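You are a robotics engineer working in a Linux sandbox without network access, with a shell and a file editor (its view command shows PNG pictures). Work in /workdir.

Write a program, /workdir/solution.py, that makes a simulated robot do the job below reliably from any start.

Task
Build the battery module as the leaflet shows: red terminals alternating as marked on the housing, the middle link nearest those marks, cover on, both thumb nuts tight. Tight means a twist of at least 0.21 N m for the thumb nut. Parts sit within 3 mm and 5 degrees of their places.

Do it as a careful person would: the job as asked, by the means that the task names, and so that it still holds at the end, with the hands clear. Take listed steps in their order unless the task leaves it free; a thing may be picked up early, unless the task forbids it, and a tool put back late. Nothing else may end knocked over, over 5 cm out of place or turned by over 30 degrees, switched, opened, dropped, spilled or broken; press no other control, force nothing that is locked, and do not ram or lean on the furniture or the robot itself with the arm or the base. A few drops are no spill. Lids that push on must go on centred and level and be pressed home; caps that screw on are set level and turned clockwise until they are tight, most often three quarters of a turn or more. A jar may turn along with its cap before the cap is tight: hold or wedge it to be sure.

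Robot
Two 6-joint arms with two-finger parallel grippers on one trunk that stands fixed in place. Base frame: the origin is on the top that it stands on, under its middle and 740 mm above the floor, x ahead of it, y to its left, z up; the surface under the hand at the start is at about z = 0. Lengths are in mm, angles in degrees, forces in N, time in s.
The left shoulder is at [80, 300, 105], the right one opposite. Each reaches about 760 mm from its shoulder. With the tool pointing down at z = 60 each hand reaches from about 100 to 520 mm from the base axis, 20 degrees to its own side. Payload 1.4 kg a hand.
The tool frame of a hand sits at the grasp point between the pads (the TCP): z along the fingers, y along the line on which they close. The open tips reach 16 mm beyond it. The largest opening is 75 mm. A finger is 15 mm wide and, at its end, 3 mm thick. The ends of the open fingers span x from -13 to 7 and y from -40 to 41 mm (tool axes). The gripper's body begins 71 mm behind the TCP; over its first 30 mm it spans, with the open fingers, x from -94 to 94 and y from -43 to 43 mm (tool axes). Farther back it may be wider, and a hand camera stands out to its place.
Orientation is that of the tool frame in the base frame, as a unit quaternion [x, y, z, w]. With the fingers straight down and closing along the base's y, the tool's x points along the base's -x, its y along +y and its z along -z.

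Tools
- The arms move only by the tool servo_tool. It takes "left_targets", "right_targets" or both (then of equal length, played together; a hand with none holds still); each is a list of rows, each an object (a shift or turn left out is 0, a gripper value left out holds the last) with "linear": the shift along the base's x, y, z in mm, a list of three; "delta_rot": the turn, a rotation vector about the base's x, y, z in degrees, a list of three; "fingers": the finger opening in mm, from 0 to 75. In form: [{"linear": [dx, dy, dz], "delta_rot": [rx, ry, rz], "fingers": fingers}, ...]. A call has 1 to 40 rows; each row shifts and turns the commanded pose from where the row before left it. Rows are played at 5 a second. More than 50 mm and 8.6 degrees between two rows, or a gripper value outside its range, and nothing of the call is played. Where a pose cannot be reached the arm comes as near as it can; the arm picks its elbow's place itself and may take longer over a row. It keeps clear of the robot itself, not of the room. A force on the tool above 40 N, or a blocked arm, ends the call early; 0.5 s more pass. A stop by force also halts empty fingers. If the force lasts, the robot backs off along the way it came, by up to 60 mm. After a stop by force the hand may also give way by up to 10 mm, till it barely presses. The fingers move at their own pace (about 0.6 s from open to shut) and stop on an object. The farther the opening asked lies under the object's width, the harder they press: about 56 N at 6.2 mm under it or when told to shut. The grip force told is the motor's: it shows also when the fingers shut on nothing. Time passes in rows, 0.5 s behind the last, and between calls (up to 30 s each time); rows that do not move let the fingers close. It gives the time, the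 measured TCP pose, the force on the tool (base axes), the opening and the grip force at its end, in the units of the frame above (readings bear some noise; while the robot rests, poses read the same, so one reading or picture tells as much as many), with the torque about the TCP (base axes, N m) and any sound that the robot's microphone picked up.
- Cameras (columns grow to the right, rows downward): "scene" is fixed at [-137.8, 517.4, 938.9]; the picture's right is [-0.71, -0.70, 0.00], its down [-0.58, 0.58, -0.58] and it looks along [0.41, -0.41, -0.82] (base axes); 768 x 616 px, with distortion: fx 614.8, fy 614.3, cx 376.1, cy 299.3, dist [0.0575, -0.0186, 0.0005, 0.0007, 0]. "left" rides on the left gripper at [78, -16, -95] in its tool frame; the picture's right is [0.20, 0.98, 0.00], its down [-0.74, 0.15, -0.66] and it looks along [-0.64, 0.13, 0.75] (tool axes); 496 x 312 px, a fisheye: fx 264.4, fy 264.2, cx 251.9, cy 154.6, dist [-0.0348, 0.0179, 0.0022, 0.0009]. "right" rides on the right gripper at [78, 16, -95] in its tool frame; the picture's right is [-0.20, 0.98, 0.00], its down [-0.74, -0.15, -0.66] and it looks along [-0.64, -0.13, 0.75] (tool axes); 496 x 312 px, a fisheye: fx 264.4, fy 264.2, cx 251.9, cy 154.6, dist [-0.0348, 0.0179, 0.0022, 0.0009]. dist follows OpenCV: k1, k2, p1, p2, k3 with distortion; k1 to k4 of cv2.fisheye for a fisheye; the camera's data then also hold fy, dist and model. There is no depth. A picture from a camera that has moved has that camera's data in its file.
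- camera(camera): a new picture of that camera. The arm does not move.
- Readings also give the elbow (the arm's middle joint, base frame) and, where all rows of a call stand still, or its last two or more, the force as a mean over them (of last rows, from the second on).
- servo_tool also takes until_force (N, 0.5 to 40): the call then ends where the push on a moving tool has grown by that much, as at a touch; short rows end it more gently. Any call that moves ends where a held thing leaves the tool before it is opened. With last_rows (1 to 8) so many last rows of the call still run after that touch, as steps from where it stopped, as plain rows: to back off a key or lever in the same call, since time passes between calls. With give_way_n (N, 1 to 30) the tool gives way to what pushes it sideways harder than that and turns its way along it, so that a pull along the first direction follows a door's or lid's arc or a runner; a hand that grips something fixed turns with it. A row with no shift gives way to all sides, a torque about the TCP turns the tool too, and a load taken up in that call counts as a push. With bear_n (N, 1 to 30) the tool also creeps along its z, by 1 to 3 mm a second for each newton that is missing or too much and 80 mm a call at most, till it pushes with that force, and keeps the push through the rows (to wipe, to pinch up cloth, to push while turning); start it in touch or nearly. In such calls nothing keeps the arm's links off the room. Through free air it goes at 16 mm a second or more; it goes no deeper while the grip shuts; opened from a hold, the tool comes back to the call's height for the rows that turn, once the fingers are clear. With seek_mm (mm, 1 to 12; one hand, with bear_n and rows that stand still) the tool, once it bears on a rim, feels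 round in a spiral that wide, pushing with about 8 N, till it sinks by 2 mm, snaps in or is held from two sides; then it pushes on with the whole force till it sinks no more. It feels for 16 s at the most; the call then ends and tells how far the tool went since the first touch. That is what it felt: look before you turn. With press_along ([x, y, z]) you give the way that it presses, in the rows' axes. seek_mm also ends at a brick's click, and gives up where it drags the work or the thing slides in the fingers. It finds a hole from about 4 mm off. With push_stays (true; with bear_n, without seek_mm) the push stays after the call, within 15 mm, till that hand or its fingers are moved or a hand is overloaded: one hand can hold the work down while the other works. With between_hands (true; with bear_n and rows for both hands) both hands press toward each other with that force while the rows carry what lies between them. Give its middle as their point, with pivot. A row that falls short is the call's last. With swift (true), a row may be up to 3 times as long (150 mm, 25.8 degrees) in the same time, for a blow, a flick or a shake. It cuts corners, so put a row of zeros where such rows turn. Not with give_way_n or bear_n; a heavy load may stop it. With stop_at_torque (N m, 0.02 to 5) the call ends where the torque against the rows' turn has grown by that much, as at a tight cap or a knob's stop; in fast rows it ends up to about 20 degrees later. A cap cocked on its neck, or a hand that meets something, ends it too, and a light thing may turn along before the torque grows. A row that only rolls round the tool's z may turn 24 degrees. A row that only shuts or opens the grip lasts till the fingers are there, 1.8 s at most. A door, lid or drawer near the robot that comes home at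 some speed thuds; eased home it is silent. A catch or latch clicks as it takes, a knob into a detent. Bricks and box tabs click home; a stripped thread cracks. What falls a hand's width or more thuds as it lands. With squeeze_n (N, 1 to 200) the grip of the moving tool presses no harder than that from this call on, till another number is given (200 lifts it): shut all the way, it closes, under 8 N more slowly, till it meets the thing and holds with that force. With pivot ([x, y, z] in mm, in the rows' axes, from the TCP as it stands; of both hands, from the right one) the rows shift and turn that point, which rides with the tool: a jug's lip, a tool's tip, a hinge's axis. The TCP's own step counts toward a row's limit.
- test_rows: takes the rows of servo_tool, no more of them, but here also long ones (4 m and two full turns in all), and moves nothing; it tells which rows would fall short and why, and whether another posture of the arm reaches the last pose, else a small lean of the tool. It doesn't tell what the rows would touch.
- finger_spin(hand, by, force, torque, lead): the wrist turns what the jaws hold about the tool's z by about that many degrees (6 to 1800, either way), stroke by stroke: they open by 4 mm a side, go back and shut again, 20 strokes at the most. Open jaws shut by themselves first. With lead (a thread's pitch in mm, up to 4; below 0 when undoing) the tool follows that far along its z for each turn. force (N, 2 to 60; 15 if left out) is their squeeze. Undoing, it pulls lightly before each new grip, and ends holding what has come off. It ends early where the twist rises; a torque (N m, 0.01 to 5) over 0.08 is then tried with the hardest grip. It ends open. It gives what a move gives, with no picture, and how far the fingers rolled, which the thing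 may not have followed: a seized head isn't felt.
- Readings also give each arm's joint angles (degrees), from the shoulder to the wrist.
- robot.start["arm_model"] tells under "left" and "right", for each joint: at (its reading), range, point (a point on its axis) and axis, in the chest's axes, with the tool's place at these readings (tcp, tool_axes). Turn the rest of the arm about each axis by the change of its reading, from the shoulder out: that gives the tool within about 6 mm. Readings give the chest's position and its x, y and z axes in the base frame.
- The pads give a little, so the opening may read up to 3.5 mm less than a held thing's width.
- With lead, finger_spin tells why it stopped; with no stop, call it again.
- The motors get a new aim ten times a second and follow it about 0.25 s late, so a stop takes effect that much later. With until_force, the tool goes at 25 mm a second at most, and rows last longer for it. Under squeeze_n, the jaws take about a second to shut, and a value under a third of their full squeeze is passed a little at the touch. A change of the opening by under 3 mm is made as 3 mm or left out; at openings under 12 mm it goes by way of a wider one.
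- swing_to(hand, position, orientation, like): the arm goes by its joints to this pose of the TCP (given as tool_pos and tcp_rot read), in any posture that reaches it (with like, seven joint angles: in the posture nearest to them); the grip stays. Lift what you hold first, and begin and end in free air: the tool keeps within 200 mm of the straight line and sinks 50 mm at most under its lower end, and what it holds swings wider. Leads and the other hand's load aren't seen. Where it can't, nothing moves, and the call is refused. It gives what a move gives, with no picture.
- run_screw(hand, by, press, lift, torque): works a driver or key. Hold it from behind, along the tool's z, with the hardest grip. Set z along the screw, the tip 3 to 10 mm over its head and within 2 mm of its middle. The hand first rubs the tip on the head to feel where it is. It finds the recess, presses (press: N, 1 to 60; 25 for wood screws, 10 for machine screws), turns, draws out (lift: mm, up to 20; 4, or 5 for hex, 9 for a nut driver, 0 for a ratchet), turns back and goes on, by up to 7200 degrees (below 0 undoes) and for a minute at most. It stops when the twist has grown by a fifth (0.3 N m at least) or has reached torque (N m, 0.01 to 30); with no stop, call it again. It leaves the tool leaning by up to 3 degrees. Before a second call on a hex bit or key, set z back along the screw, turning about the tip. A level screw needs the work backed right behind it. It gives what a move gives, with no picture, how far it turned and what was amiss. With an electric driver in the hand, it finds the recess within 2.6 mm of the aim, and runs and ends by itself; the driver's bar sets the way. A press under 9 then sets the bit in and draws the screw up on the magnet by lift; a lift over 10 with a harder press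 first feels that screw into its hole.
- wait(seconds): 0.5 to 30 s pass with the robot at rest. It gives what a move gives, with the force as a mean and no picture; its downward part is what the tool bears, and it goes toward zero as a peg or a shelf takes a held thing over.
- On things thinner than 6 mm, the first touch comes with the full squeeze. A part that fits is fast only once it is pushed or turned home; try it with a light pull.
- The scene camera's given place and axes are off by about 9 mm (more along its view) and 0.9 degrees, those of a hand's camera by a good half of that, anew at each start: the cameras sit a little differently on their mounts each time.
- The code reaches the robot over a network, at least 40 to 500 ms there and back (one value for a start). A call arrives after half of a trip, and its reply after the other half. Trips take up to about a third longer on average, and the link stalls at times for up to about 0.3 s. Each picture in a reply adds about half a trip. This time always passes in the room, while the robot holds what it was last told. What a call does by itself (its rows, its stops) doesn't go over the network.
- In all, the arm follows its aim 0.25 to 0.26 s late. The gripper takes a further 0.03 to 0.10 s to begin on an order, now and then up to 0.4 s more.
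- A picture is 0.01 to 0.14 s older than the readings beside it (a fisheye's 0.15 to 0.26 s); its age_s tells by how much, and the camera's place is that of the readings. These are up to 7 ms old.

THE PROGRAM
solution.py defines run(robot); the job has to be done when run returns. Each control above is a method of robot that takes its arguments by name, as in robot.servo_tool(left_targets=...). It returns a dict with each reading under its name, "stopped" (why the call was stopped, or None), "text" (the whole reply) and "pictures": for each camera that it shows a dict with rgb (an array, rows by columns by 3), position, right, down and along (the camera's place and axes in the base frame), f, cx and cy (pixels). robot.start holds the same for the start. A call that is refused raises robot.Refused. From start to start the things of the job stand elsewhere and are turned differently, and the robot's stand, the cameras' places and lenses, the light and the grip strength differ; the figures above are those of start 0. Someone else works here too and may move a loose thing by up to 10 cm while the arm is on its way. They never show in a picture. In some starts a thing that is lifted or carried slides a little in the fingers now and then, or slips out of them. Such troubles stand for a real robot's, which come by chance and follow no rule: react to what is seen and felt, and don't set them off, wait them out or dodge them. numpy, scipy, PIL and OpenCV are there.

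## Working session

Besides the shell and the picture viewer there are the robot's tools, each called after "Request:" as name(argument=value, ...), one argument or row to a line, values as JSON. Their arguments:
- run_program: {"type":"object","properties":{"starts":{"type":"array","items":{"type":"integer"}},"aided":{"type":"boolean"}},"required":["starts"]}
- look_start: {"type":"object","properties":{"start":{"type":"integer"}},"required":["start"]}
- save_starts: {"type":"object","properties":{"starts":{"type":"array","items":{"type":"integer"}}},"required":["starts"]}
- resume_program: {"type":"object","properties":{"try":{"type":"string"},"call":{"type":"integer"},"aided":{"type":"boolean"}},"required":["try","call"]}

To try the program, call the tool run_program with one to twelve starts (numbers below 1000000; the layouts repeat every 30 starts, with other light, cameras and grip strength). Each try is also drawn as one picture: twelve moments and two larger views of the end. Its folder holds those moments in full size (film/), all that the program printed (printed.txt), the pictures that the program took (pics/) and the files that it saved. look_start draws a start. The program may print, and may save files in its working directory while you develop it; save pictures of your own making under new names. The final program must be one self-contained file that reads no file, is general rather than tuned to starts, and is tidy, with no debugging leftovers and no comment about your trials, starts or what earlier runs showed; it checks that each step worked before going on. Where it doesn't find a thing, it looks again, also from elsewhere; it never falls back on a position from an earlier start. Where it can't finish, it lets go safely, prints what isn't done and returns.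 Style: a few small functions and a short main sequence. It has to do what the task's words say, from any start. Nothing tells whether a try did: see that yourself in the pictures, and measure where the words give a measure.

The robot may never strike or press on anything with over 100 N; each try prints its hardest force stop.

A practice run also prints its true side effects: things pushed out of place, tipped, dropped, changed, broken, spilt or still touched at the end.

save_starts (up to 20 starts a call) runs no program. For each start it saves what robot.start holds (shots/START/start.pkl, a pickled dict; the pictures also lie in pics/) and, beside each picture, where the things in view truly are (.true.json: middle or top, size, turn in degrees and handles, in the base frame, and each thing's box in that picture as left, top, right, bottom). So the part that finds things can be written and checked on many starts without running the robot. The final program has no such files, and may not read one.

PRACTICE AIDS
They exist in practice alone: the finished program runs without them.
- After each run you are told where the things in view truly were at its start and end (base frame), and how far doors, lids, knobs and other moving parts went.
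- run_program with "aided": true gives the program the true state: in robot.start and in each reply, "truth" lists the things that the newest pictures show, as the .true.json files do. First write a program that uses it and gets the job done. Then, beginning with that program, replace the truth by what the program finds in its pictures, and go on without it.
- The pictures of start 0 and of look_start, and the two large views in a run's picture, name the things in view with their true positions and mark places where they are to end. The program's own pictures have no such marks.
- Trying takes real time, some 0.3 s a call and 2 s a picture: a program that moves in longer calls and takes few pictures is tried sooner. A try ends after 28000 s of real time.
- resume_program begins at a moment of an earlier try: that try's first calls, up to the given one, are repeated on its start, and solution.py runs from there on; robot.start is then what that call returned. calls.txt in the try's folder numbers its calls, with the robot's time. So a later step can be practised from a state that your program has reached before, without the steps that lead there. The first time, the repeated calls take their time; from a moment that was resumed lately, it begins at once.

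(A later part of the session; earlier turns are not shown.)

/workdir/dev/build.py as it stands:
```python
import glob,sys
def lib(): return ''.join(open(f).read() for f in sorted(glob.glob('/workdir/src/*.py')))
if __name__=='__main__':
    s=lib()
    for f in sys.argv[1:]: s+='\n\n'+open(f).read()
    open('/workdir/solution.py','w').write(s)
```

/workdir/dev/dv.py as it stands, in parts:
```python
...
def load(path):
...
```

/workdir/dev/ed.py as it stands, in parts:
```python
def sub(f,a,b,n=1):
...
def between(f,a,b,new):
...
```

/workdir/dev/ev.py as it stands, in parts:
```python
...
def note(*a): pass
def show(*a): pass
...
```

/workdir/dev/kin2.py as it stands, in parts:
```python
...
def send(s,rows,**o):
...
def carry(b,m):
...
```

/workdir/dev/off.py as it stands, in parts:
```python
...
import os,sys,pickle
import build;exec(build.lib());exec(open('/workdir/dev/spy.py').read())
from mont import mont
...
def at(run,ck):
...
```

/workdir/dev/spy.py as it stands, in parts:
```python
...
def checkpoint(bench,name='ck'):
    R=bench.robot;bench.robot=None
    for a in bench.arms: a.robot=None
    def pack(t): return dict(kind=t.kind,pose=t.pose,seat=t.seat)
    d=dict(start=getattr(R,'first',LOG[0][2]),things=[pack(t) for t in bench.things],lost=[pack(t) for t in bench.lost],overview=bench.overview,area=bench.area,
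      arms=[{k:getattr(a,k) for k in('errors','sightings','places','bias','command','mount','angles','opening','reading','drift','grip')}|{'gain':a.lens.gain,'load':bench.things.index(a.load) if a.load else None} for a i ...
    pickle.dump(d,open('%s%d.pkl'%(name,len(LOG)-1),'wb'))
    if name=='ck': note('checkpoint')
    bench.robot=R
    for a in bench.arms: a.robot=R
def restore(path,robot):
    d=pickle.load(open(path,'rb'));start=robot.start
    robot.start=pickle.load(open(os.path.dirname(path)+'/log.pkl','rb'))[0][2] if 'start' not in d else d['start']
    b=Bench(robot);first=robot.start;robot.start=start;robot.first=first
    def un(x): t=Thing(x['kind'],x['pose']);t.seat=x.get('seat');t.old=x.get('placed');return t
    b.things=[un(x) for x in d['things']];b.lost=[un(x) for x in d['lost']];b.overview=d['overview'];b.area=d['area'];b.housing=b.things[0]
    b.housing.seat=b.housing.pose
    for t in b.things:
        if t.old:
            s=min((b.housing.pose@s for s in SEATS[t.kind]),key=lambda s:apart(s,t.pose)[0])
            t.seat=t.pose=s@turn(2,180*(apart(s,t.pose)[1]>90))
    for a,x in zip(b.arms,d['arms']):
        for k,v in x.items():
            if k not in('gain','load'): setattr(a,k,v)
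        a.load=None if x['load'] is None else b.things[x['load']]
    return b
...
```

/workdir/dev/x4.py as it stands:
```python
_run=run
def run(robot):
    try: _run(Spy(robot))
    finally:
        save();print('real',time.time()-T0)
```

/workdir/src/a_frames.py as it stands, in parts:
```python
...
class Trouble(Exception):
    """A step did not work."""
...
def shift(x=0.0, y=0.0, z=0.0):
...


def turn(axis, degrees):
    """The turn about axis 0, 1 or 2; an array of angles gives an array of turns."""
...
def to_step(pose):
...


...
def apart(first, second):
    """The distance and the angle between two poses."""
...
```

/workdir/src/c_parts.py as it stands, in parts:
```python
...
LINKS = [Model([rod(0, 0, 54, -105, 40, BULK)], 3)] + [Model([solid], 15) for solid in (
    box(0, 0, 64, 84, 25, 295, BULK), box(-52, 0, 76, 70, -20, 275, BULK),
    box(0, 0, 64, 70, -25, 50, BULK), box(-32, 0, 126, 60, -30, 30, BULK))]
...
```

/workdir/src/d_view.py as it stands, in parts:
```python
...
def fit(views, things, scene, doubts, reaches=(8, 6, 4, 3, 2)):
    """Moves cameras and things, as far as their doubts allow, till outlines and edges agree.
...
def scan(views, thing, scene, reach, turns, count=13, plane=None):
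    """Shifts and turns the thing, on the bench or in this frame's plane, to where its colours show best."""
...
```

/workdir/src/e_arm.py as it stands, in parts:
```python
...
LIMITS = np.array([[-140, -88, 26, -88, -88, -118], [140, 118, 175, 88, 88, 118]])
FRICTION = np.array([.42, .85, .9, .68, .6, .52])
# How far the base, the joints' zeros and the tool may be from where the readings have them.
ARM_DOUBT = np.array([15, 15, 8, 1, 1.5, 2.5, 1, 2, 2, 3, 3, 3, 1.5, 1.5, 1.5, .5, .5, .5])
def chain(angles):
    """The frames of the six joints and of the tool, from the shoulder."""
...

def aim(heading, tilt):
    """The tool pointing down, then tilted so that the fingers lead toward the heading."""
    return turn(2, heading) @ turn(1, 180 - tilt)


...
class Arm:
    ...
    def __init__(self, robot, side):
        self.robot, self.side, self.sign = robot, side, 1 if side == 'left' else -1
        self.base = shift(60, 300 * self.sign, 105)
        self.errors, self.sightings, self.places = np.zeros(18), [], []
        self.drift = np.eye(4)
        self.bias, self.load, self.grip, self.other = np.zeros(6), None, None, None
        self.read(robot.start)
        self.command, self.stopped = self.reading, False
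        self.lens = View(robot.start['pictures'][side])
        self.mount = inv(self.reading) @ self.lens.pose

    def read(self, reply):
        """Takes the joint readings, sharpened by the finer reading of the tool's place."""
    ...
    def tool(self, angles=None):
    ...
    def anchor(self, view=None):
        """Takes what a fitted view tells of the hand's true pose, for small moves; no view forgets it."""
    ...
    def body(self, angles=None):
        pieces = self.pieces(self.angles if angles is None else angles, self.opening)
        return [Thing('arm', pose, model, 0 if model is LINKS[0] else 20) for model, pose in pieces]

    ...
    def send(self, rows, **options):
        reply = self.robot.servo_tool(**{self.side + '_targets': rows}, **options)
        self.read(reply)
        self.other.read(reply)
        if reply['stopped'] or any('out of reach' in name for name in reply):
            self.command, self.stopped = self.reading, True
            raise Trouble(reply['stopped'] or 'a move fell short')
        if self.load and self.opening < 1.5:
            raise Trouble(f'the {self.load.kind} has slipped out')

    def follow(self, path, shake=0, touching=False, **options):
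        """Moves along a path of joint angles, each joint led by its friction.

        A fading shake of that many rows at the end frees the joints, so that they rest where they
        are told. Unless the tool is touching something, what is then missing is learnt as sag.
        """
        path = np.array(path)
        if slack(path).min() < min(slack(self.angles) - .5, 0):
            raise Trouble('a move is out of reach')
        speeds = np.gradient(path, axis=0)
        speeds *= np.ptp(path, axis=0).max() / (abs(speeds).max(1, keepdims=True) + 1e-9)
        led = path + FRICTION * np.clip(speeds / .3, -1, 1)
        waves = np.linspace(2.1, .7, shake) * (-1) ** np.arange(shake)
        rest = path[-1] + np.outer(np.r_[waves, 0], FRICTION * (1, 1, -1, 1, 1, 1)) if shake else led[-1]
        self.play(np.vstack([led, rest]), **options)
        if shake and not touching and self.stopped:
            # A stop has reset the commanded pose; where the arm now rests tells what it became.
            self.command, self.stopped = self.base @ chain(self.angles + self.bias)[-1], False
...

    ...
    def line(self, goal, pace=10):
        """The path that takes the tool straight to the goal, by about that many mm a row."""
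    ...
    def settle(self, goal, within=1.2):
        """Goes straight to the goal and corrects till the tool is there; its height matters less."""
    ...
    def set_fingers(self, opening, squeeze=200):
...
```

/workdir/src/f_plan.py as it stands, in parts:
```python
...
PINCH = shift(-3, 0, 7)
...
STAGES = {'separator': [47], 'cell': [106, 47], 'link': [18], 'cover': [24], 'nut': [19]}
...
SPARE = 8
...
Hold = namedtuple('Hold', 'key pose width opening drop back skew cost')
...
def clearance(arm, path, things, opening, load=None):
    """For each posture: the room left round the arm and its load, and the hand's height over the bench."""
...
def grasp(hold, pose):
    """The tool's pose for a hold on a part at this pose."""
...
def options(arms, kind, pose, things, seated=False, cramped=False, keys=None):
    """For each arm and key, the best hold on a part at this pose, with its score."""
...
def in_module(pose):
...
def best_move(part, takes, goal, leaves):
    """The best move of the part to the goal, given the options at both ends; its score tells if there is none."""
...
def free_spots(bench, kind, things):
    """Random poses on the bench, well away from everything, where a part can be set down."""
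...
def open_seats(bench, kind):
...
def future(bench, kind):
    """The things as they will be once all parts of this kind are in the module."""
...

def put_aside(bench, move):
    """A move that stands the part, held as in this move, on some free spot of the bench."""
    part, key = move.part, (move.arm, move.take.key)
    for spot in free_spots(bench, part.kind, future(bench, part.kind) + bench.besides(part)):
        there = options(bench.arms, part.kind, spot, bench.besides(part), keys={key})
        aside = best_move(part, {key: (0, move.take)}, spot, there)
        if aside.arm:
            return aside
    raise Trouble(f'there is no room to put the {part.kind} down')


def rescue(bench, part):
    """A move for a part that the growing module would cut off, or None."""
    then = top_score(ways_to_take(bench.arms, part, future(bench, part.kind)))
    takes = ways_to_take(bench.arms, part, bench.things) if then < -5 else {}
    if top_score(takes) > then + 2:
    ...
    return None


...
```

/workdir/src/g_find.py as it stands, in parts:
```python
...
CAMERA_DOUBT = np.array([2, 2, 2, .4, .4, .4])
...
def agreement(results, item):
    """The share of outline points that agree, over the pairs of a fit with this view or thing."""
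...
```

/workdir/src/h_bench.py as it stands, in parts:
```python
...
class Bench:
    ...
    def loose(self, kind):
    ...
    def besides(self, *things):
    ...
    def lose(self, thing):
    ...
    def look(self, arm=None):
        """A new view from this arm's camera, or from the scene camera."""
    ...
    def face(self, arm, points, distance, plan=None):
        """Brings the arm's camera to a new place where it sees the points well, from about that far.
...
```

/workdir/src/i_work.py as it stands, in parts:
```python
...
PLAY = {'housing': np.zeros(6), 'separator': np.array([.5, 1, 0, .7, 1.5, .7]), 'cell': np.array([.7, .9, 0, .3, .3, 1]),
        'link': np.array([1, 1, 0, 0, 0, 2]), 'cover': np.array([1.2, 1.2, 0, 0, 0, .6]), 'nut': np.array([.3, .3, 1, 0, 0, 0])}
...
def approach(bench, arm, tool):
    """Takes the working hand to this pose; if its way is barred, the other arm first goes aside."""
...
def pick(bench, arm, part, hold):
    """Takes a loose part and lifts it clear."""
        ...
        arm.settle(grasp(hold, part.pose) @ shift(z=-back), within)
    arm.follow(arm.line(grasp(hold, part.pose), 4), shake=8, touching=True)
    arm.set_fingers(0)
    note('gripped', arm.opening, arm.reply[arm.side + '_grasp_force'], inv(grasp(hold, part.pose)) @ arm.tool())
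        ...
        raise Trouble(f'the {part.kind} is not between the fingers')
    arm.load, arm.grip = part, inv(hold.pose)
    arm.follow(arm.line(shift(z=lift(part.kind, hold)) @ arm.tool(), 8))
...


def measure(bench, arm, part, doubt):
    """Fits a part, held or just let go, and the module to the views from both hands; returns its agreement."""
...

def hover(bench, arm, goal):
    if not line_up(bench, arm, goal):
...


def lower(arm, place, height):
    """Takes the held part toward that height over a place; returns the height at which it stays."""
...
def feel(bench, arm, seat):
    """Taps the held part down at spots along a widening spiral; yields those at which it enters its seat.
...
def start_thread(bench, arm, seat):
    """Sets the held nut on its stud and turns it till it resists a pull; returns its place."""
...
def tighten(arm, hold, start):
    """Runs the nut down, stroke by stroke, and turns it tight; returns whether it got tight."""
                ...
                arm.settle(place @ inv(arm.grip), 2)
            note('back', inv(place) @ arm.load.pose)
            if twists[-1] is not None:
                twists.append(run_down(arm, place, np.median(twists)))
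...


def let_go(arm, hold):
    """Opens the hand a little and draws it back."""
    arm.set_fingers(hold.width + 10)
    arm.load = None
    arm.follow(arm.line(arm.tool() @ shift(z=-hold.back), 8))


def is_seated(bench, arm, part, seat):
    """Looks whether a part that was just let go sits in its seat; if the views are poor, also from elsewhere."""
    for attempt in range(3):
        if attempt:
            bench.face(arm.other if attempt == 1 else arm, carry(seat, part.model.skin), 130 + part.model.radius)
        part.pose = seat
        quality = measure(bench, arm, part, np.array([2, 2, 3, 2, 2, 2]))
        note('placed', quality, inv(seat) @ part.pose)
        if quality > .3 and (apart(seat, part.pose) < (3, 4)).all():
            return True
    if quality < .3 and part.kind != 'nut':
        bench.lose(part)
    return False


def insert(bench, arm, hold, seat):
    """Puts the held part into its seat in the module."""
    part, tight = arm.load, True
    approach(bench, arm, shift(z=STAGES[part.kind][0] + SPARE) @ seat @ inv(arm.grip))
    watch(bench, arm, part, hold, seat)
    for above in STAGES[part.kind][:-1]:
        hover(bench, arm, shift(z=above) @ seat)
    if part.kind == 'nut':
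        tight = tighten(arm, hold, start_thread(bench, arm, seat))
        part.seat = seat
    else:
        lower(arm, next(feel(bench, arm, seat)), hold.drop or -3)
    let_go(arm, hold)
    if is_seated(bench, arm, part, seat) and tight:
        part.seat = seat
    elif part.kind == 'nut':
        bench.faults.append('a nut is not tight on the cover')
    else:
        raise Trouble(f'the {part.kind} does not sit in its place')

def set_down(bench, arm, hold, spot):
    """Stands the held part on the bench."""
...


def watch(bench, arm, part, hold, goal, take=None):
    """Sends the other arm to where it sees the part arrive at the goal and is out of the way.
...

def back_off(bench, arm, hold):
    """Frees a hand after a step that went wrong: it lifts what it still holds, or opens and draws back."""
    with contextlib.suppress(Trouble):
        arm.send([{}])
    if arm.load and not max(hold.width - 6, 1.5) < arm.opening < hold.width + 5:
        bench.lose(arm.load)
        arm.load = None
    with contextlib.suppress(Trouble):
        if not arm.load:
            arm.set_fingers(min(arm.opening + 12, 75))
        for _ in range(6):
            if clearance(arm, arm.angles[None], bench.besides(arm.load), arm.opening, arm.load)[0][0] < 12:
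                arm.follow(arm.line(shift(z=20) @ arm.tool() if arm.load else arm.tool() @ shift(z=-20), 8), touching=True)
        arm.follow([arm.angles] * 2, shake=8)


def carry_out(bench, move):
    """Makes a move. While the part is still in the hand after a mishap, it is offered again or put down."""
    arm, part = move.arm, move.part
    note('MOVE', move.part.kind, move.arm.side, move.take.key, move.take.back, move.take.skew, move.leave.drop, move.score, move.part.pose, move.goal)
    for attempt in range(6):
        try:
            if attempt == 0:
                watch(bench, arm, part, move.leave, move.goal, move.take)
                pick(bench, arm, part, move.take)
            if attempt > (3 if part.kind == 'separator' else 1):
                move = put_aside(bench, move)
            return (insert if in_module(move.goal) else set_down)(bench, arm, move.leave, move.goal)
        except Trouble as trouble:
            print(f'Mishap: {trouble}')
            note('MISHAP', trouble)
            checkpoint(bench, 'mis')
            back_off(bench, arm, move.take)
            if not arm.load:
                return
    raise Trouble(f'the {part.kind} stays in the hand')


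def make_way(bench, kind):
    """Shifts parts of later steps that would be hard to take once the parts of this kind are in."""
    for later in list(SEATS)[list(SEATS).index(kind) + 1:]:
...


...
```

```bash
cd /workdir/dev; cat ed.py; cat > e21.py <<'E'
from ed import *
# friction of the shoulder grows with reach
sub('e_arm',"FRICTION = np.array([.42, .85, .9, .68, .6, .52])\n","",1)
sub('e_arm','''def aim(heading, tilt):''','''def friction(angles):
    """How far each joint trails its command; the shoulder's share grows with the reach."""
    return np.array([.42, .3 + norm(chain(angles)[-1][:2, 3]) / 400, .9, .68, .6, .52])


def aim(heading, tilt):''',1)
sub('e_arm',"        speeds = np.gradient(path, axis=0)\n","        speeds, lag = np.gradient(path, axis=0), friction(path[-1])\n",1)
sub('e_arm',"led = path + FRICTION *","led = path + lag *",1)
sub('e_arm',"np.r_[waves, 0], FRICTION * (1","np.r_[waves, 0], lag * (1",1)
sub('e_arm',"self.bias, self.load, self.grip, self.other = np.zeros(6), None, None, None","self.bias, self.other = np.zeros(6), None\n        self.load, self.hold, self.grip = None, None, None",1)
sub('e_arm',"0 if model is LINKS[0] else 20)","0 if model is LINKS[0] else 15)",1)
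sub('e_arm','''            self.command, self.stopped = self.reading, True
            raise Trouble(reply['stopped'] or 'a move fell short')
''','''            self.command, self.stopped = self.reading, True
            if 'linear' in rows[0]:
                raise Trouble(reply['stopped'] or 'a move fell short')
''',1)
sub('i_work','''    arm.follow(arm.line(grasp(hold, part.pose), 4), shake=8, touching=True)
''','''    arm.settle(grasp(hold, part.pose), 1.6)
''',1)
sub('i_work',"arm.load, arm.grip = part, inv(hold.pose)","arm.load, arm.hold, arm.grip = part, hold, inv(hold.pose)",1)
between('i_work','def measure(','def hover(','''def measure(bench, arm, part, doubt, plane, reaches):
    """Fits the module and then a part to the views from both hands; returns the part's agreement.

    The part is sought in a plane through the tool or the seat, first close by and then more widely.
    """
    checkpoint(bench, 'mea')
    views = [bench.look(arm), bench.look(arm.other)]
    others = bench.besides(part)
    module = [thing for thing in bench.module() if thing is not part]
    for thing in module:
        thing.pose = thing.seat
    doubts = {part: doubt, **{thing: PLAY[thing.kind] for thing in module}, **dict.fromkeys(views, CAMERA_DOUBT)}
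    before = views[0].pose
    fit(views, module, others + [part], doubts, (10, 8, 5, 3))
    if arm.load:
        part.pose = views[0].pose @ inv(before) @ part.pose
    items, found = views + module + [part], []
    starts = [item.pose for item in items]
    for reach in reaches:
        scan(views, part, others, reach, [0], 25, plane)
        results = fit(views, module + [part], others + [part], doubts, (6, 4, 3, 2, 2))
        note('measure', part.kind, agreement(results, part), [tuple(np.round(results[v, t]).astype(int).tolist()) for v in views for t in (part, module[0])], inv(starts[-1]) @ part.pose)
        found.append((agreement(results, part) - np.max(reach) / 600, [item.pose for item in items]))
        for item, pose in zip(items, starts):
            item.pose = pose
    quality, poses = max(found, key=lambda pair: pair[0])
    for item, pose in zip(items, poses):
        item.pose = pose
    show('mea', views, module + [part], others + [part])
    for view in views:
        view.arm.anchor(view)
    return quality


def line_up(bench, arm, goal):
    """Brings the held part near the goal and corrects till the cameras show it there; False if they miss it.

    Between the flat fingers a part may slide, but it can only turn about the line on which they close.
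    """
    part, pinched = arm.load, inv(arm.hold.pose)
    closing = abs(arm.hold.pose[:3, 1])
    for attempt in range(4):
        arm.settle(goal @ inv(arm.grip), 1 if attempt else 2.5)
        slide = (arm.grip @ arm.hold.pose @ PINCH - PINCH)[:3, 3] * (1, 0, 1)
        part.pose = arm.tool() @ shift(*slide) @ pinched
        if measure(bench, arm, part, np.r_[3 - 2.2 * closing, .15 + closing], arm.tool() @ turn(0, 90), (4, 24)) < .27:
            return False
        arm.grip = inv(arm.tool()) @ part.pose
        miss = to_step(inv(goal) @ part.pose)
        note('miss', miss, arm.grip @ arm.hold.pose)
        if norm(miss[:2]) < 3 and norm(miss[3:]) < 2:
            break
    return True


''')
E
python3 e21.py; grep -n "friction" ../src/i_work.py | head
```

```text
def sub(f,a,b,n=1):
    f='/workdir/src/'+f;s=open(f).read(); assert a in s,(f,a); open(f,'w').write(s.replace(a,b) if n==0 else s.replace(a,b,n))
def between(f,a,b,new):
    f='/workdir/src/'+f;s=open(f).read();i=s.index(a);j=s.index(b,i+1) if b else len(s);open(f,'w').write(s[:i]+new+s[j:])
162:def run_down(arm, place, friction):
172:        if arm.twist > friction + .14 or apart(place, arm.load.pose)[0] > 7:
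177:def turn_home(arm, place, friction):
183:        torques.append(arm.twist - friction)Traceback (most recent call last):
  File "/workdir/dev/e21.py", line 3, in <module>
    sub('e_arm',"FRICTION = np.array([.42, .85, .9, .68, .6, .52])\n","",1)
    ~~~^^^^^^^^^^^^^^^^^^^^^^^^^^^^^^^^^^^^^^^^^^^^^^^^^^^^^^^^^^^^^^^^^^^^
  File "/workdir/dev/ed.py", line 2, in sub
    f='/workdir/src/'+f;s=open(f).read(); assert a in s,(f,a); open(f,'w').write(s.replace(a,b) if n==0 else s.replace(a,b,n))
                          ~~~~^^^
FileNotFoundError: [Errno 2] No such file or directory: '/workdir/src/e_arm'
```

```bash
cd /workdir/dev; sed -i "s#f='/workdir/src/'+f;#f='/workdir/src/'+f.removesuffix('.py')+'.py';#" ed.py; python3 e21.py && cat > e22.py <<'E'
from ed import *
sub('i_work','place, friction):','place, drag):',0)
sub('i_work','arm.twist > friction + .14','arm.twist > drag + .14',1)
sub('i_work','arm.twist - friction','arm.twist - drag',1)
sub('i_work','''            note('back', inv(place) @ arm.load.pose)
''','''            note('back', inv(place) @ arm.load.pose)
''',1)
sub('i_work','''                    return True
    return False


def let_go''','''                    return True
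        if arm.opening < 5:
            break
    return False


def let_go''',1)
between('i_work','def let_go(','def set_down(','''def let_go(arm, hold):
    """Opens the hand a little and draws it back along its fingers or, failing that, upward."""
    arm.load = None
    arm.set_fingers(hold.width + 10)
    for goal in arm.tool() @ shift(z=-hold.back), shift(z=hold.back) @ arm.tool():
        with contextlib.suppress(Trouble):
            return arm.follow(arm.line(goal, 8))


def check_seat(bench, arm, part, seat):
    """Looks whether a part that has left the hand sits in its seat; returns whether it is seen there at all."""
    for watcher in None, arm.other, arm:
        if watcher:
            with contextlib.suppress(Trouble):
                bench.face(watcher, carry(seat, part.model.skin), 130 + part.model.radius)
        part.pose = seat
        seen = measure(bench, arm, part, np.array([2, 2, 3, 2, 2, 2]), seat @ turn(0, 90), [(0, 4), (0, 40)]) > .3
        note('placed', seen, inv(seat) @ part.pose)
        if seen and (apart(seat, part.pose) < (3, 4)).all():
            part.seat = seat
            break
    return seen


def insert(bench, arm, hold, seat):
    """Puts the held part into its seat in the module."""
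    part = arm.load
    approach(bench, arm, shift(z=STAGES[part.kind][0] + SPARE) @ seat @ inv(arm.grip))
    watch(bench, arm, part, hold, seat)
    for above in STAGES[part.kind][:-1]:
        hover(bench, arm, shift(z=above) @ seat)
    if part.kind == 'nut':
        tight = tighten(arm, hold, start_thread(bench, arm, seat))
    else:
        tight = False
        lower(arm, next(feel(bench, arm, seat)), hold.drop or -3)
    let_go(arm, hold)
    if not check_seat(bench, arm, part, seat) and not tight:
        bench.lose(part)
    elif part.kind == 'nut' and (part.seat is None or not tight):
        part.seat = seat
        bench.faults.append('a nut is not tight on the cover')


''')
between('i_work','def back_off(','def make_way(','''def back_off(bench, arm, hold):
    """Frees a hand after a step that went wrong: it lifts what it still holds, or opens and draws back."""
    with contextlib.suppress(Trouble):
        arm.send([{}])
    if not max(hold.width - 6, 1.5) < arm.opening < hold.width + 5:
        arm.load = None
    with contextlib.suppress(Trouble):
        if not arm.load:
            arm.set_fingers(min(arm.opening + 12, 75))
        for _ in range(6):
            if clearance(arm, arm.angles[None], bench.besides(arm.load), arm.opening, arm.load)[0][0] < 12:
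                arm.follow(arm.line(shift(z=20) @ arm.tool() if arm.load else arm.tool() @ shift(z=-20), 8), touching=True)
        arm.follow([arm.angles] * 2, shake=8)


def account_for(bench, move):
    """Settles what has become of a part that left the hand too soon: it is at its seat, or it is lost."""
    near = in_module(move.goal) and norm((move.part.pose - move.goal)[:2, 3]) < 20 and move.part.kind != 'nut'
    if not (near and check_seat(bench, move.arm, move.part, move.goal)):
        bench.lose(move.part)


def carry_out(bench, move):
    """Makes a move. While the part is still in the hand after a mishap, it is offered again or put down."""
    arm, part = move.arm, move.part
    note('MOVE', move.part.kind, move.arm.side, move.take.key, move.take.back, move.take.skew, move.leave.drop, move.score, move.part.pose, move.goal)
    for attempt in range(6):
        try:
            if attempt == 0:
                watch(bench, arm, part, move.leave, move.goal, move.take)
                pick(bench, arm, part, move.take)
            if attempt > (3 if part.kind == 'separator' else 1):
                move = put_aside(bench, move)
            return (insert if in_module(move.goal) else set_down)(bench, arm, move.leave, move.goal)
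        except Trouble as trouble:
            print(f'Mishap: {trouble}')
            note('MISHAP', trouble)
            checkpoint(bench, 'mis')
            carried = arm.load
            back_off(bench, arm, move.take)
            if not arm.load:
                return account_for(bench, move) if carried else None
    raise Trouble(f'the {part.kind} stays in the hand')


''')
between('f_plan','def put_aside(','def rescue(','''def put_aside(bench, move):
    """A move that stands the part, held as in this move, on a free spot of the bench."""
    part, key, moves = move.part, (move.arm, move.take.key), []
    for spot in free_spots(bench, part.kind, future(bench, part.kind) + bench.besides(part)):
        there = options(bench.arms, part.kind, spot, bench.besides(part), keys={key})
        moves += [best_move(part, {key: (0, move.take)}, spot, there)] if there else []
        if len(moves) == 12:
            break
    if not moves:
        raise Trouble(f'there is no room to put the {part.kind} down')
    return max(moves, key=score_of)


''')
s=open('/workdir/dev/spy.py').read()
s=s.replace("'drift','grip')}","'drift','grip')}|{'hold':a.hold and tuple(a.hold)}").replace("        a.load=None if x['load']","        if x.get('hold'): a.hold=Hold(*x['hold'])\n        a.load=None if x['load']")
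open('/workdir/dev/spy.py','w').write(s)
E
python3 e22.py; cat kin2.py | head -80; cat t35.py
```

```text
# kinematic stand-in: the whole logic without pictures
import dv
from t16 import *
G=dv.__dict__
def nop(*a,**k): pass
for n in('note','show','checkpoint'): G[n]=nop
ROWS=[0]
def play(s,path,**o):
    s.angles=np.array(path[-1]);ROWS[0]+=len(path);s.force=np.zeros(3)
    if s.load: s.load.pose=s.tool()@s.grip
def send(s,rows,**o):
    f=rows[0].get('fingers')
    if f is not None: s.opening=f or CUR[0].take.width
Arm.play=play;Arm.send=send;CUR=[None]
G['locate']=nop;G['measure']=lambda *a:1
G['tighten']=lambda *a:True;G['start_thread']=lambda b,a,s:lower(a,s,0)
co=carry_out
def carry(b,m):
    CUR[0]=m;OUT.append(('' if m.goal[2,3]>5 else '>')+m.part.kind[:2]+m.arm.side[0].upper());co(b,m)
G['carry_out']=carry
G['print']=lambda *a:(OUT.append('['+' '.join(map(str,a))[8:]+']'),sum(o[0]=='[' for o in OUT)>3 and (_ for _ in ()).throw(KeyboardInterrupt))
for i in map(int,sys.argv[1:]):
    t=mk(i%30);OUT=[];ROWS[0]=0;t0=time.time();G['RANDOM']=R=np.random.default_rng(i)
    class Rb: start=pickle.load(open(f'../shots/{i%30}/start.pkl','rb'))
    b=Bench(Rb);b.things=t.things;b.housing=t.housing;b.lost=[]
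    for a in b.arms:
        a.angles=a.solve(shift(*a.base[:2,3])@shift(195,0,200)@aim(0,15))
        if i>=30: a.errors=R.normal(size=18)*ARM_DOUBT*.5
    for k,s in SEATS.items():
        while len(b.loose(k))<len(s): b.things.append(Thing(k,next(free_spots(b,k,b.things))))
    try:
        for kind in SEATS: make_way(b,kind);assemble(b,kind)
        [park(b,a) for a in b.arms]
    except (Trouble,KeyboardInterrupt) as e: OUT.append('FAIL '+str(e))
    sys.stdout.write('%d %s rows %d %.0fs\n'%(i,' '.join(OUT),ROWS[0],time.time()-t0));sys.stdout.flush()
import sys
src=open('kin2.py').read()
head,tail=src.split('for i in map')
exec(head)
_route=route
names='base upper fore w1 w2 gripper camera f1 f2'.split()
def worst(arm,ang,things):
    out=[]
    for n,t in list(zip(names,arm.body(ang)))[1:]:
        p=dv.carry(t.pose,t.model.skin)
        out+=[(round(gap(p,[u]).min()-t.model.margin),n,u.kind) for u in things]
    return sorted(out)[:2]
def route2(arm,goal,things):
    try: return _route(arm,goal,things)
    except Trouble:
        sys.stdout.write('ROUTE %s %s -> %s\n'%(arm.side,arm.angles.round(),goal.round()))
        sys.stdout.write('   other %s\n'%arm.other.angles.round())
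        for a in np.linspace(arm.angles,goal,7): sys.stdout.write('   %.0f %s\n'%(clearance(arm,a[None],things,arm.opening,arm.load)[0][0],worst(arm,a,things)))
        N[0]+=1
        if N[0]>2: raise KeyboardInterrupt
        raise
N=[0]
G['route']=route2
exec('for i in map'+tail)
```

```bash
cd /workdir/dev; export OMP_NUM_THREADS=1 OPENBLAS_NUM_THREADS=1; cat > t42.py <<'E'
import off
off.show=lambda *a:None
from off import *
for run,ck in ('019_start42','mea101'),('019_start42','mea216'):
    b=at(run,ck);arm=[a for a in b.arms if a.load][0];part=arm.load
    closing=abs(inv(arm.grip)[:3,1])
    print(measure(b,arm,part,np.r_[3-2.2*closing,.15+closing],arm.tool()@turn(0,90),(4,24)))
b=at('020_start68','mea729');arm=b.arms[0];part=[t for t in b.loose('cell')][0];seat=open_seats(b,'cell')[0]
print(check_seat(b,arm,part,seat),part.seat is not None)
E
python3 t42.py 2>&1 | cut -c1-200; timeout 400 python3 kin2.py 2 | cut -c1-300; python3 build.py spy.py x4.py
```

```text
measure separator 0.19 [(14, 82), (105, 239), (9, 36), (257, 373)] [0 -5.6 -0.4 0.2 0 0 ]
measure separator 0.85 [(80, 83), (104, 234), (22, 29), (267, 384)] [-0.1 -20.3 -0.5 -0.2 0 -0.1]
0.812504049539566
measure cell 0.29 [(18, 122), (16, 35), (53, 117), (222, 310)] [-0.5 2.3 0.7 -1.2 0 0 ]
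measure cell 0.39 [(25, 113), (16, 36), (73, 129), (224, 310)] [0 -0.1 -11 0 0 0 ]
0.3504481398850512
Traceback (most recent call last):
  File "/workdir/dev/t42.py", line 9, in <module>
    print(check_seat(b,arm,part,seat),part.seat is not None)
          ~~~~~~~~~~^^^^^^^^^^^^^^^^^
  File "<string>", line 1494, in check_seat
  File "<string>", line 1319, in measure
  File "<string>", line 1079, in look
KeyError: 'left'
2 seR seR seR ceR ceR ceL ceR liR liR liR coR nuR nuL rows 2444 101s
```

Request:
run_program(
  starts=[62,67,69,80,82,96],
  aided=true,
)

```text
start 62: the program ran to its end; ended at 1849 s after 662 calls; force stops 0; side effects: none; picture: runs/023_start62/film.png
truly, at the start (base frame, mm): small cell middle [364.0, 250.0, 54.0], turned -27.0 degrees; small cell middle [154.0, 180.0, 54.0], turned -57.0 degrees; small cell middle [272.0, 76.0, 54.0], turned 123.0 degrees; small cell middle [468.0, -17.0, 54.0], turned 83.0 degrees; cell separator middle [444.0, -316.0, 55.0], turned -75.0 degrees; cell link middle [155.0, -299.0, 9.0], turned -75.0 degrees; cell separator middle [455.0, -357.0, 55.0], turned -75.0 degrees; cell link middle [358.0, -339.0, 9.0], turned -44.0 degrees; cell separator middle [466.0, -397.0, 55.0], turned -75.0 degrees; cell link middle [345.0, -411.0, 9.0], turned 33.0 degrees; module cover middle [156.0, -77.0, 13.0], turned 127.0 degrees; thumb nut middle [436.0, 169.0, 8.0], turned 150.0 degrees; thumb nut middle [265.0, -260.0, 8.0], turned 177.0 degrees; slotted holder middle [455.0, -357.0, 17.0], turned -75.0 degrees; module housing middle [373.0, -100.0, 77.0], turned -90.0 degrees; leaflet middle [638.0, -73.0, 133.0], turned -90.0 degrees
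truly, at the end (base frame, mm): small cell middle [374.0, -43.0, 70.0], turned -90.0 degrees; small cell middle [373.0, -119.0, 70.0], turned -90.0 degrees; small cell middle [373.0, -157.0, 70.0], turned 90.0 degrees; small cell middle [373.0, -81.0, 70.0], turned 90.0 degrees; cell separator middle [374.0, -62.0, 63.0], turned -90.0 degrees; cell link middle [155.0, -299.0, 9.0], turned -75.0 degrees; cell separator middle [374.0, -100.0, 63.0], turned -90.0 degrees; cell link middle [389.0, -138.0, 123.0], turned -90.0 degrees; cell separator middle [374.0, -137.0, 63.0], turned -90.0 degrees; cell link middle [390.0, -62.0, 123.0], turned 90.0 degrees; module cover middle [156.0, -77.0, 13.0], turned 127.0 degrees; thumb nut middle [265.0, -260.0, 8.0], turned 177.0 degrees; slotted holder middle [455.0, -357.0, 17.0], turned -75.0 degrees; module housing middle [373.0, -100.0, 77.0], turned -90.0 degrees
Mishap: the cell is no longer where it was
Mishap: the cell is no longer where it was
Mishap: the cell does not go into its place
Mishap: the link is no longer where it was
Mishap: a move fell short
Mishap: a move fell short
Mishap: a move fell short
Mishap: a move fell short
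Mishap: a move fell short
Mishap: a move fell short
Mishap: a move fell short
Mishap: a move fell short
Mishap: a move fell short
Mishap: a move fell short
Mishap: a move fell short
Mishap: a move fell short
Not done: not every link gets into its place; 1 x link not fitted; 1 x cover not fitted; 2 x nut not fitted
real 1627.7095956802368

start 67: the program ran to its end; ended at 3238 s after 999 calls; force stops 0; side effects: none; picture: runs/023_start67/film.png
truly, at the start (base frame, mm): small cell middle [423.0, 432.0, 54.0], turned 179.0 degrees; small cell middle [465.0, 315.0, 54.0], turned -152.0 degrees; small cell middle [311.0, 526.0, 54.0], turned -98.0 degrees; small cell middle [258.0, 405.0, 54.0], turned -115.0 degrees; cell separator middle [462.0, -52.0, 55.0], turned -91.0 degrees; cell link middle [124.0, 106.0, 9.0], turned 139.0 degrees; cell separator middle [461.0, -94.0, 55.0], turned -91.0 degrees; cell link middle [184.0, 34.0, 9.0], turned -30.0 degrees; cell separator middle [461.0, -136.0, 55.0], turned -91.0 degrees; cell link middle [137.0, -105.0, 9.0], turned 38.0 degrees; module cover middle [255.0, 248.0, 13.0], turned -92.0 degrees; thumb nut middle [458.0, 198.0, 8.0], turned -124.0 degrees; thumb nut middle [384.0, 8.0, 8.0], turned 57.0 degrees; module housing middle [373.0, 200.0, 77.0], turned -90.0 degrees; leaflet middle [630.0, 256.0, 133.0], turned -96.0 degrees; slotted holder middle [461.0, -94.0, 17.0], turned -91.0 degrees
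truly, at the end (base frame, mm): small cell middle [372.0, 219.0, 70.0], turned 90.0 degrees; small cell middle [372.0, 182.0, 70.0], turned -90.0 degrees; small cell middle [372.0, 143.0, 70.0], turned 90.0 degrees; small cell middle [373.0, 257.0, 70.0], turned -90.0 degrees; cell separator middle [373.0, 200.0, 63.0], turned -90.0 degrees; cell link middle [388.0, 238.0, 123.0], turned -91.0 degrees; cell separator middle [373.0, 238.0, 63.0], turned -90.0 degrees; cell link middle [389.0, 162.0, 123.0], turned 90.0 degrees; cell separator middle [373.0, 162.0, 63.0], turned -90.0 degrees; cell link middle [356.0, 200.0, 123.0], turned 89.0 degrees; module cover middle [373.0, 199.0, 145.0], turned -90.0 degrees; thumb nut middle [373.0, 303.0, 145.0], turned 57.0 degrees; thumb nut middle [373.0, 97.0, 145.0], turned 50.0 degrees; module housing middle [373.0, 200.0, 77.0], turned -90.0 degrees; leaflet middle [630.0, 256.0, 133.0], turned -96.0 degrees; slotted holder middle [461.0, -94.0, 17.0], turned -91.0 degrees
Mishap: the cell is no longer where it was
Mishap: the nut does not go into its place
Nut tightened with 0.46 N m
Nut tightened with 0.41 N m
The module is built.
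real 3190.1390821933746

start 69: the program ran to its end; ended at 4439 s after 1488 calls; force stops 0; side effects: none; picture: runs/023_start69/film.png
truly, at the start (base frame, mm): small cell middle [472.0, 411.0, 54.0], turned 142.0 degrees; small cell middle [589.0, 513.0, 54.0], turned -179.0 degrees; small cell middle [371.0, 628.0, 54.0], turned 70.0 degrees; small cell middle [186.0, 218.0, 54.0], turned -21.0 degrees; cell separator middle [474.0, -48.0, 55.0], turned -85.0 degrees; cell link middle [205.0, 77.0, 9.0], turned -122.0 degrees; cell separator middle [478.0, -90.0, 55.0], turned -85.0 degrees; cell link middle [228.0, -20.0, 9.0], turned 34.0 degrees; cell separator middle [481.0, -132.0, 55.0], turned -85.0 degrees; cell link middle [145.0, -226.0, 9.0], turned -50.0 degrees; module cover middle [157.0, 552.0, 13.0], turned 53.0 degrees; thumb nut middle [491.0, 80.0, 8.0], turned -16.0 degrees; thumb nut middle [138.0, 89.0, 8.0], turned -47.0 degrees; module housing middle [373.0, 200.0, 77.0], turned -90.0 degrees; slotted holder middle [478.0, -90.0, 17.0], turned -85.0 degrees; leaflet middle [637.0, 215.0, 133.0], turned -90.0 degrees
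truly, at the end (base frame, mm): small cell middle [373.0, 219.0, 70.0], turned 90.0 degrees; small cell middle [373.0, 257.0, 70.0], turned -90.0 degrees; small cell middle [373.0, 143.0, 70.0], turned 90.0 degrees; small cell middle [373.0, 181.0, 70.0], turned -90.0 degrees; cell separator middle [373.0, 238.0, 63.0], turned -90.0 degrees; cell link middle [357.0, 201.0, 123.0], turned -91.0 degrees; cell separator middle [373.0, 200.0, 63.0], turned -90.0 degrees; cell link middle [389.0, 162.0, 123.0], turned 91.0 degrees; cell separator middle [373.0, 162.0, 63.0], turned -90.0 degrees; cell link middle [389.0, 238.0, 123.0], turned 92.0 degrees; module cover middle [373.0, 201.0, 145.0], turned -91.0 degrees; thumb nut middle [373.0, 303.0, 145.0], turned -6.0 degrees; thumb nut middle [373.0, 97.0, 145.0], turned -22.0 degrees; module housing middle [373.0, 200.0, 77.0], turned -90.0 degrees; slotted holder middle [478.0, -90.0, 17.0], turned -85.0 degrees; leaflet middle [637.0, 215.0, 133.0], turned -90.0 degrees
Mishap: stopped in row 6 (left hand): the held thing left the tool; the commanded pose is now the measured one
Nut tightened with 0.49 N m
Mishap: the nut does not go into its place
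Mishap: the nut does not go into its place
Mishap: the nut does not go into its place
Mishap: the nut does not go into its place
Mishap: the nut does not go into its place
Mishap: the nut does not go into its place
Nut tightened with 0.44 N m
The module is built.
real 4505.526257514954

start 80: the program ran to its end; ended at 1106 s after 414 calls; force stops 0; side effects: none; picture: runs/023_start80/film.png
truly, at the start (base frame, mm): small cell middle [13.0, 114.0, 54.0], turned 127.0 degrees; small cell middle [302.0, 73.0, 54.0], turned -164.0 degrees; small cell middle [150.0, -10.0, 54.0], turned 100.0 degrees; small cell middle [105.0, -81.0, 54.0], turned 82.0 degrees; cell separator middle [534.0, -170.0, 55.0], turned -56.0 degrees; cell link middle [358.0, -363.0, 9.0], turned -30.0 degrees; cell separator middle [557.0, -205.0, 55.0], turned -56.0 degrees; cell link middle [455.0, -340.0, 9.0], turned -15.0 degrees; cell separator middle [581.0, -240.0, 55.0], turned -56.0 degrees; cell link middle [333.0, -512.0, 9.0], turned 47.0 degrees; module cover middle [228.0, -192.0, 13.0], turned -57.0 degrees; thumb nut middle [218.0, 123.0, 8.0], turned 145.0 degrees; thumb nut middle [382.0, -304.0, 8.0], turned 135.0 degrees; slotted holder middle [557.0, -205.0, 17.0], turned -56.0 degrees; module housing middle [334.0, -90.0, 77.0], turned -45.0 degrees; leaflet middle [556.0, 67.0, 133.0], turned -44.0 degrees
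truly, at the end (base frame, mm): small cell middle [295.0, -49.0, 70.0], turned -45.0 degrees; small cell middle [375.0, -130.0, 70.0], turned 135.0 degrees; small cell middle [321.0, -77.0, 70.0], turned 135.0 degrees; small cell middle [347.0, -103.0, 70.0], turned -45.0 degrees; cell separator middle [335.0, -89.0, 63.0], turned -45.0 degrees; cell link middle [319.0, -51.0, 123.0], turned -47.0 degrees; cell separator middle [308.0, -63.0, 63.0], turned -45.0 degrees; cell link middle [324.0, -101.0, 123.0], turned -45.0 degrees; cell separator middle [362.0, -117.0, 63.0], turned -45.0 degrees; cell link middle [373.0, -105.0, 123.0], turned 136.0 degrees; module cover middle [228.0, -192.0, 13.0], turned -57.0 degrees; thumb nut middle [218.0, 123.0, 8.0], turned 145.0 degrees; thumb nut middle [382.0, -304.0, 8.0], turned 135.0 degrees; module housing middle [334.0, -90.0, 77.0], turned -45.0 degrees; slotted holder middle [557.0, -205.0, 17.0], turned -56.0 degrees
Mishap: a move fell short
Mishap: a move fell short
Mishap: a move fell short
Mishap: a move fell short
Mishap: a move fell short
Mishap: a move fell short
Mishap: a move fell short
Mishap: a move fell short
Mishap: a move fell short
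Not done: not every cover gets into its place; 1 x cover not fitted; 2 x nut not fitted
real 971.8569715023041

start 82: the program ran to its end; ended at 2184 s after 829 calls; force stops 0; side effects: none; picture: runs/023_start82/film.png
truly, at the start (base frame, mm): small cell middle [597.0, 337.0, 54.0], turned -147.0 degrees; small cell middle [165.0, 362.0, 54.0], turned -90.0 degrees; small cell middle [168.0, 38.0, 54.0], turned 159.0 degrees; small cell middle [274.0, 237.0, 54.0], turned -4.0 degrees; cell separator middle [452.0, -256.0, 55.0], turned -92.0 degrees; cell link middle [71.0, -77.0, 9.0], turned 112.0 degrees; cell separator middle [450.0, -298.0, 55.0], turned -92.0 degrees; cell link middle [282.0, -225.0, 9.0], turned 34.0 degrees; cell separator middle [449.0, -340.0, 55.0], turned -92.0 degrees; cell link middle [197.0, -411.0, 9.0], turned 40.0 degrees; module cover middle [256.0, -29.0, 13.0], turned -86.0 degrees; thumb nut middle [338.0, 280.0, 8.0], turned 171.0 degrees; thumb nut middle [161.0, -96.0, 8.0], turned 154.0 degrees; slotted holder middle [450.0, -298.0, 17.0], turned -92.0 degrees; leaflet middle [577.0, 45.0, 133.0], turned -86.0 degrees; module housing middle [373.0, 0.0, 77.0], turned -90.0 degrees
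truly, at the end (base frame, mm): small cell middle [373.0, 19.0, 70.0], turned 90.0 degrees; small cell middle [373.0, -19.0, 70.0], turned -90.0 degrees; small cell middle [373.0, -57.0, 70.0], turned 90.0 degrees; small cell middle [374.0, 57.0, 70.0], turned -91.0 degrees; cell separator middle [373.0, 37.0, 63.0], turned -90.0 degrees; cell link middle [390.0, 38.0, 123.0], turned -91.0 degrees; cell separator middle [373.0, -38.0, 63.0], turned -90.0 degrees; cell link middle [357.0, 0.0, 123.0], turned 89.0 degrees; cell separator middle [373.0, -1.0, 63.0], turned -90.0 degrees; cell link middle [388.0, -38.0, 123.0], turned 90.0 degrees; module cover middle [373.0, -1.0, 145.0], turned -90.0 degrees; thumb nut middle [373.0, 103.0, 145.0], turned 155.0 degrees; thumb nut middle [373.0, -103.0, 145.0], turned 160.0 degrees; slotted holder middle [450.0, -298.0, 17.0], turned -92.0 degrees
Mishap: the cell is no longer where it was
Nut tightened with 0.41 N m
Nut tightened with 0.48 N m
The module is built.
real 2107.5598707199097

start 96: the program ran to its end; ended at 2220 s after 910 calls; force stops 0; side effects: none; picture: runs/023_start96/film.png
truly, at the start (base frame, mm): small cell middle [447.0, 463.0, 54.0], turned 179.0 degrees; small cell middle [562.0, 387.0, 54.0], turned -17.0 degrees; small cell middle [651.0, 383.0, 54.0], turned -17.0 degrees; small cell middle [538.0, 546.0, 54.0], turned 10.0 degrees; cell separator middle [323.0, -51.0, 55.0], turned -154.0 degrees; cell link middle [125.0, 65.0, 9.0], turned -23.0 degrees; cell separator middle [285.0, -69.0, 55.0], turned -154.0 degrees; cell link middle [194.0, 88.0, 9.0], turned -61.0 degrees; cell separator middle [247.0, -88.0, 55.0], turned -154.0 degrees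; cell link middle [64.0, 128.0, 9.0], turned -171.0 degrees; module cover middle [299.0, 348.0, 13.0], turned -114.0 degrees; thumb nut middle [701.0, 447.0, 8.0], turned 2.0 degrees; thumb nut middle [206.0, 193.0, 8.0], turned 169.0 degrees; slotted holder middle [285.0, -69.0, 17.0], turned -154.0 degrees; leaflet middle [589.0, -12.0, 133.0], turned -135.0 degrees; module housing middle [405.0, 161.0, 77.0], turned -135.0 degrees
truly, at the end (base frame, mm): small cell middle [364.0, 121.0, 70.0], turned 45.0 degrees; small cell middle [391.0, 147.0, 70.0], turned -135.0 degrees; small cell middle [445.0, 201.0, 70.0], turned -135.0 degrees; small cell middle [418.0, 174.0, 70.0], turned 46.0 degrees; cell separator middle [431.0, 187.0, 63.0], turned -135.0 degrees; cell link middle [443.0, 176.0, 123.0], turned 44.0 degrees; cell separator middle [405.0, 161.0, 63.0], turned -135.0 degrees; cell link middle [389.0, 122.0, 123.0], turned -135.0 degrees; cell separator middle [377.0, 134.0, 63.0], turned -135.0 degrees; cell link middle [392.0, 172.0, 123.0], turned 46.0 degrees; module cover middle [403.0, 160.0, 145.0], turned -135.0 degrees; thumb nut middle [332.0, 88.0, 145.0], turned -30.0 degrees; thumb nut middle [477.0, 233.0, 145.0], turned 154.0 degrees; module housing middle [405.0, 161.0, 77.0], turned -135.0 degrees; slotted holder middle [285.0, -69.0, 17.0], turned -154.0 degrees
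Nut tightened with 0.47 N m
Nut tightened with 0.43 N m
The module is built.
real 2264.5055255889893
```

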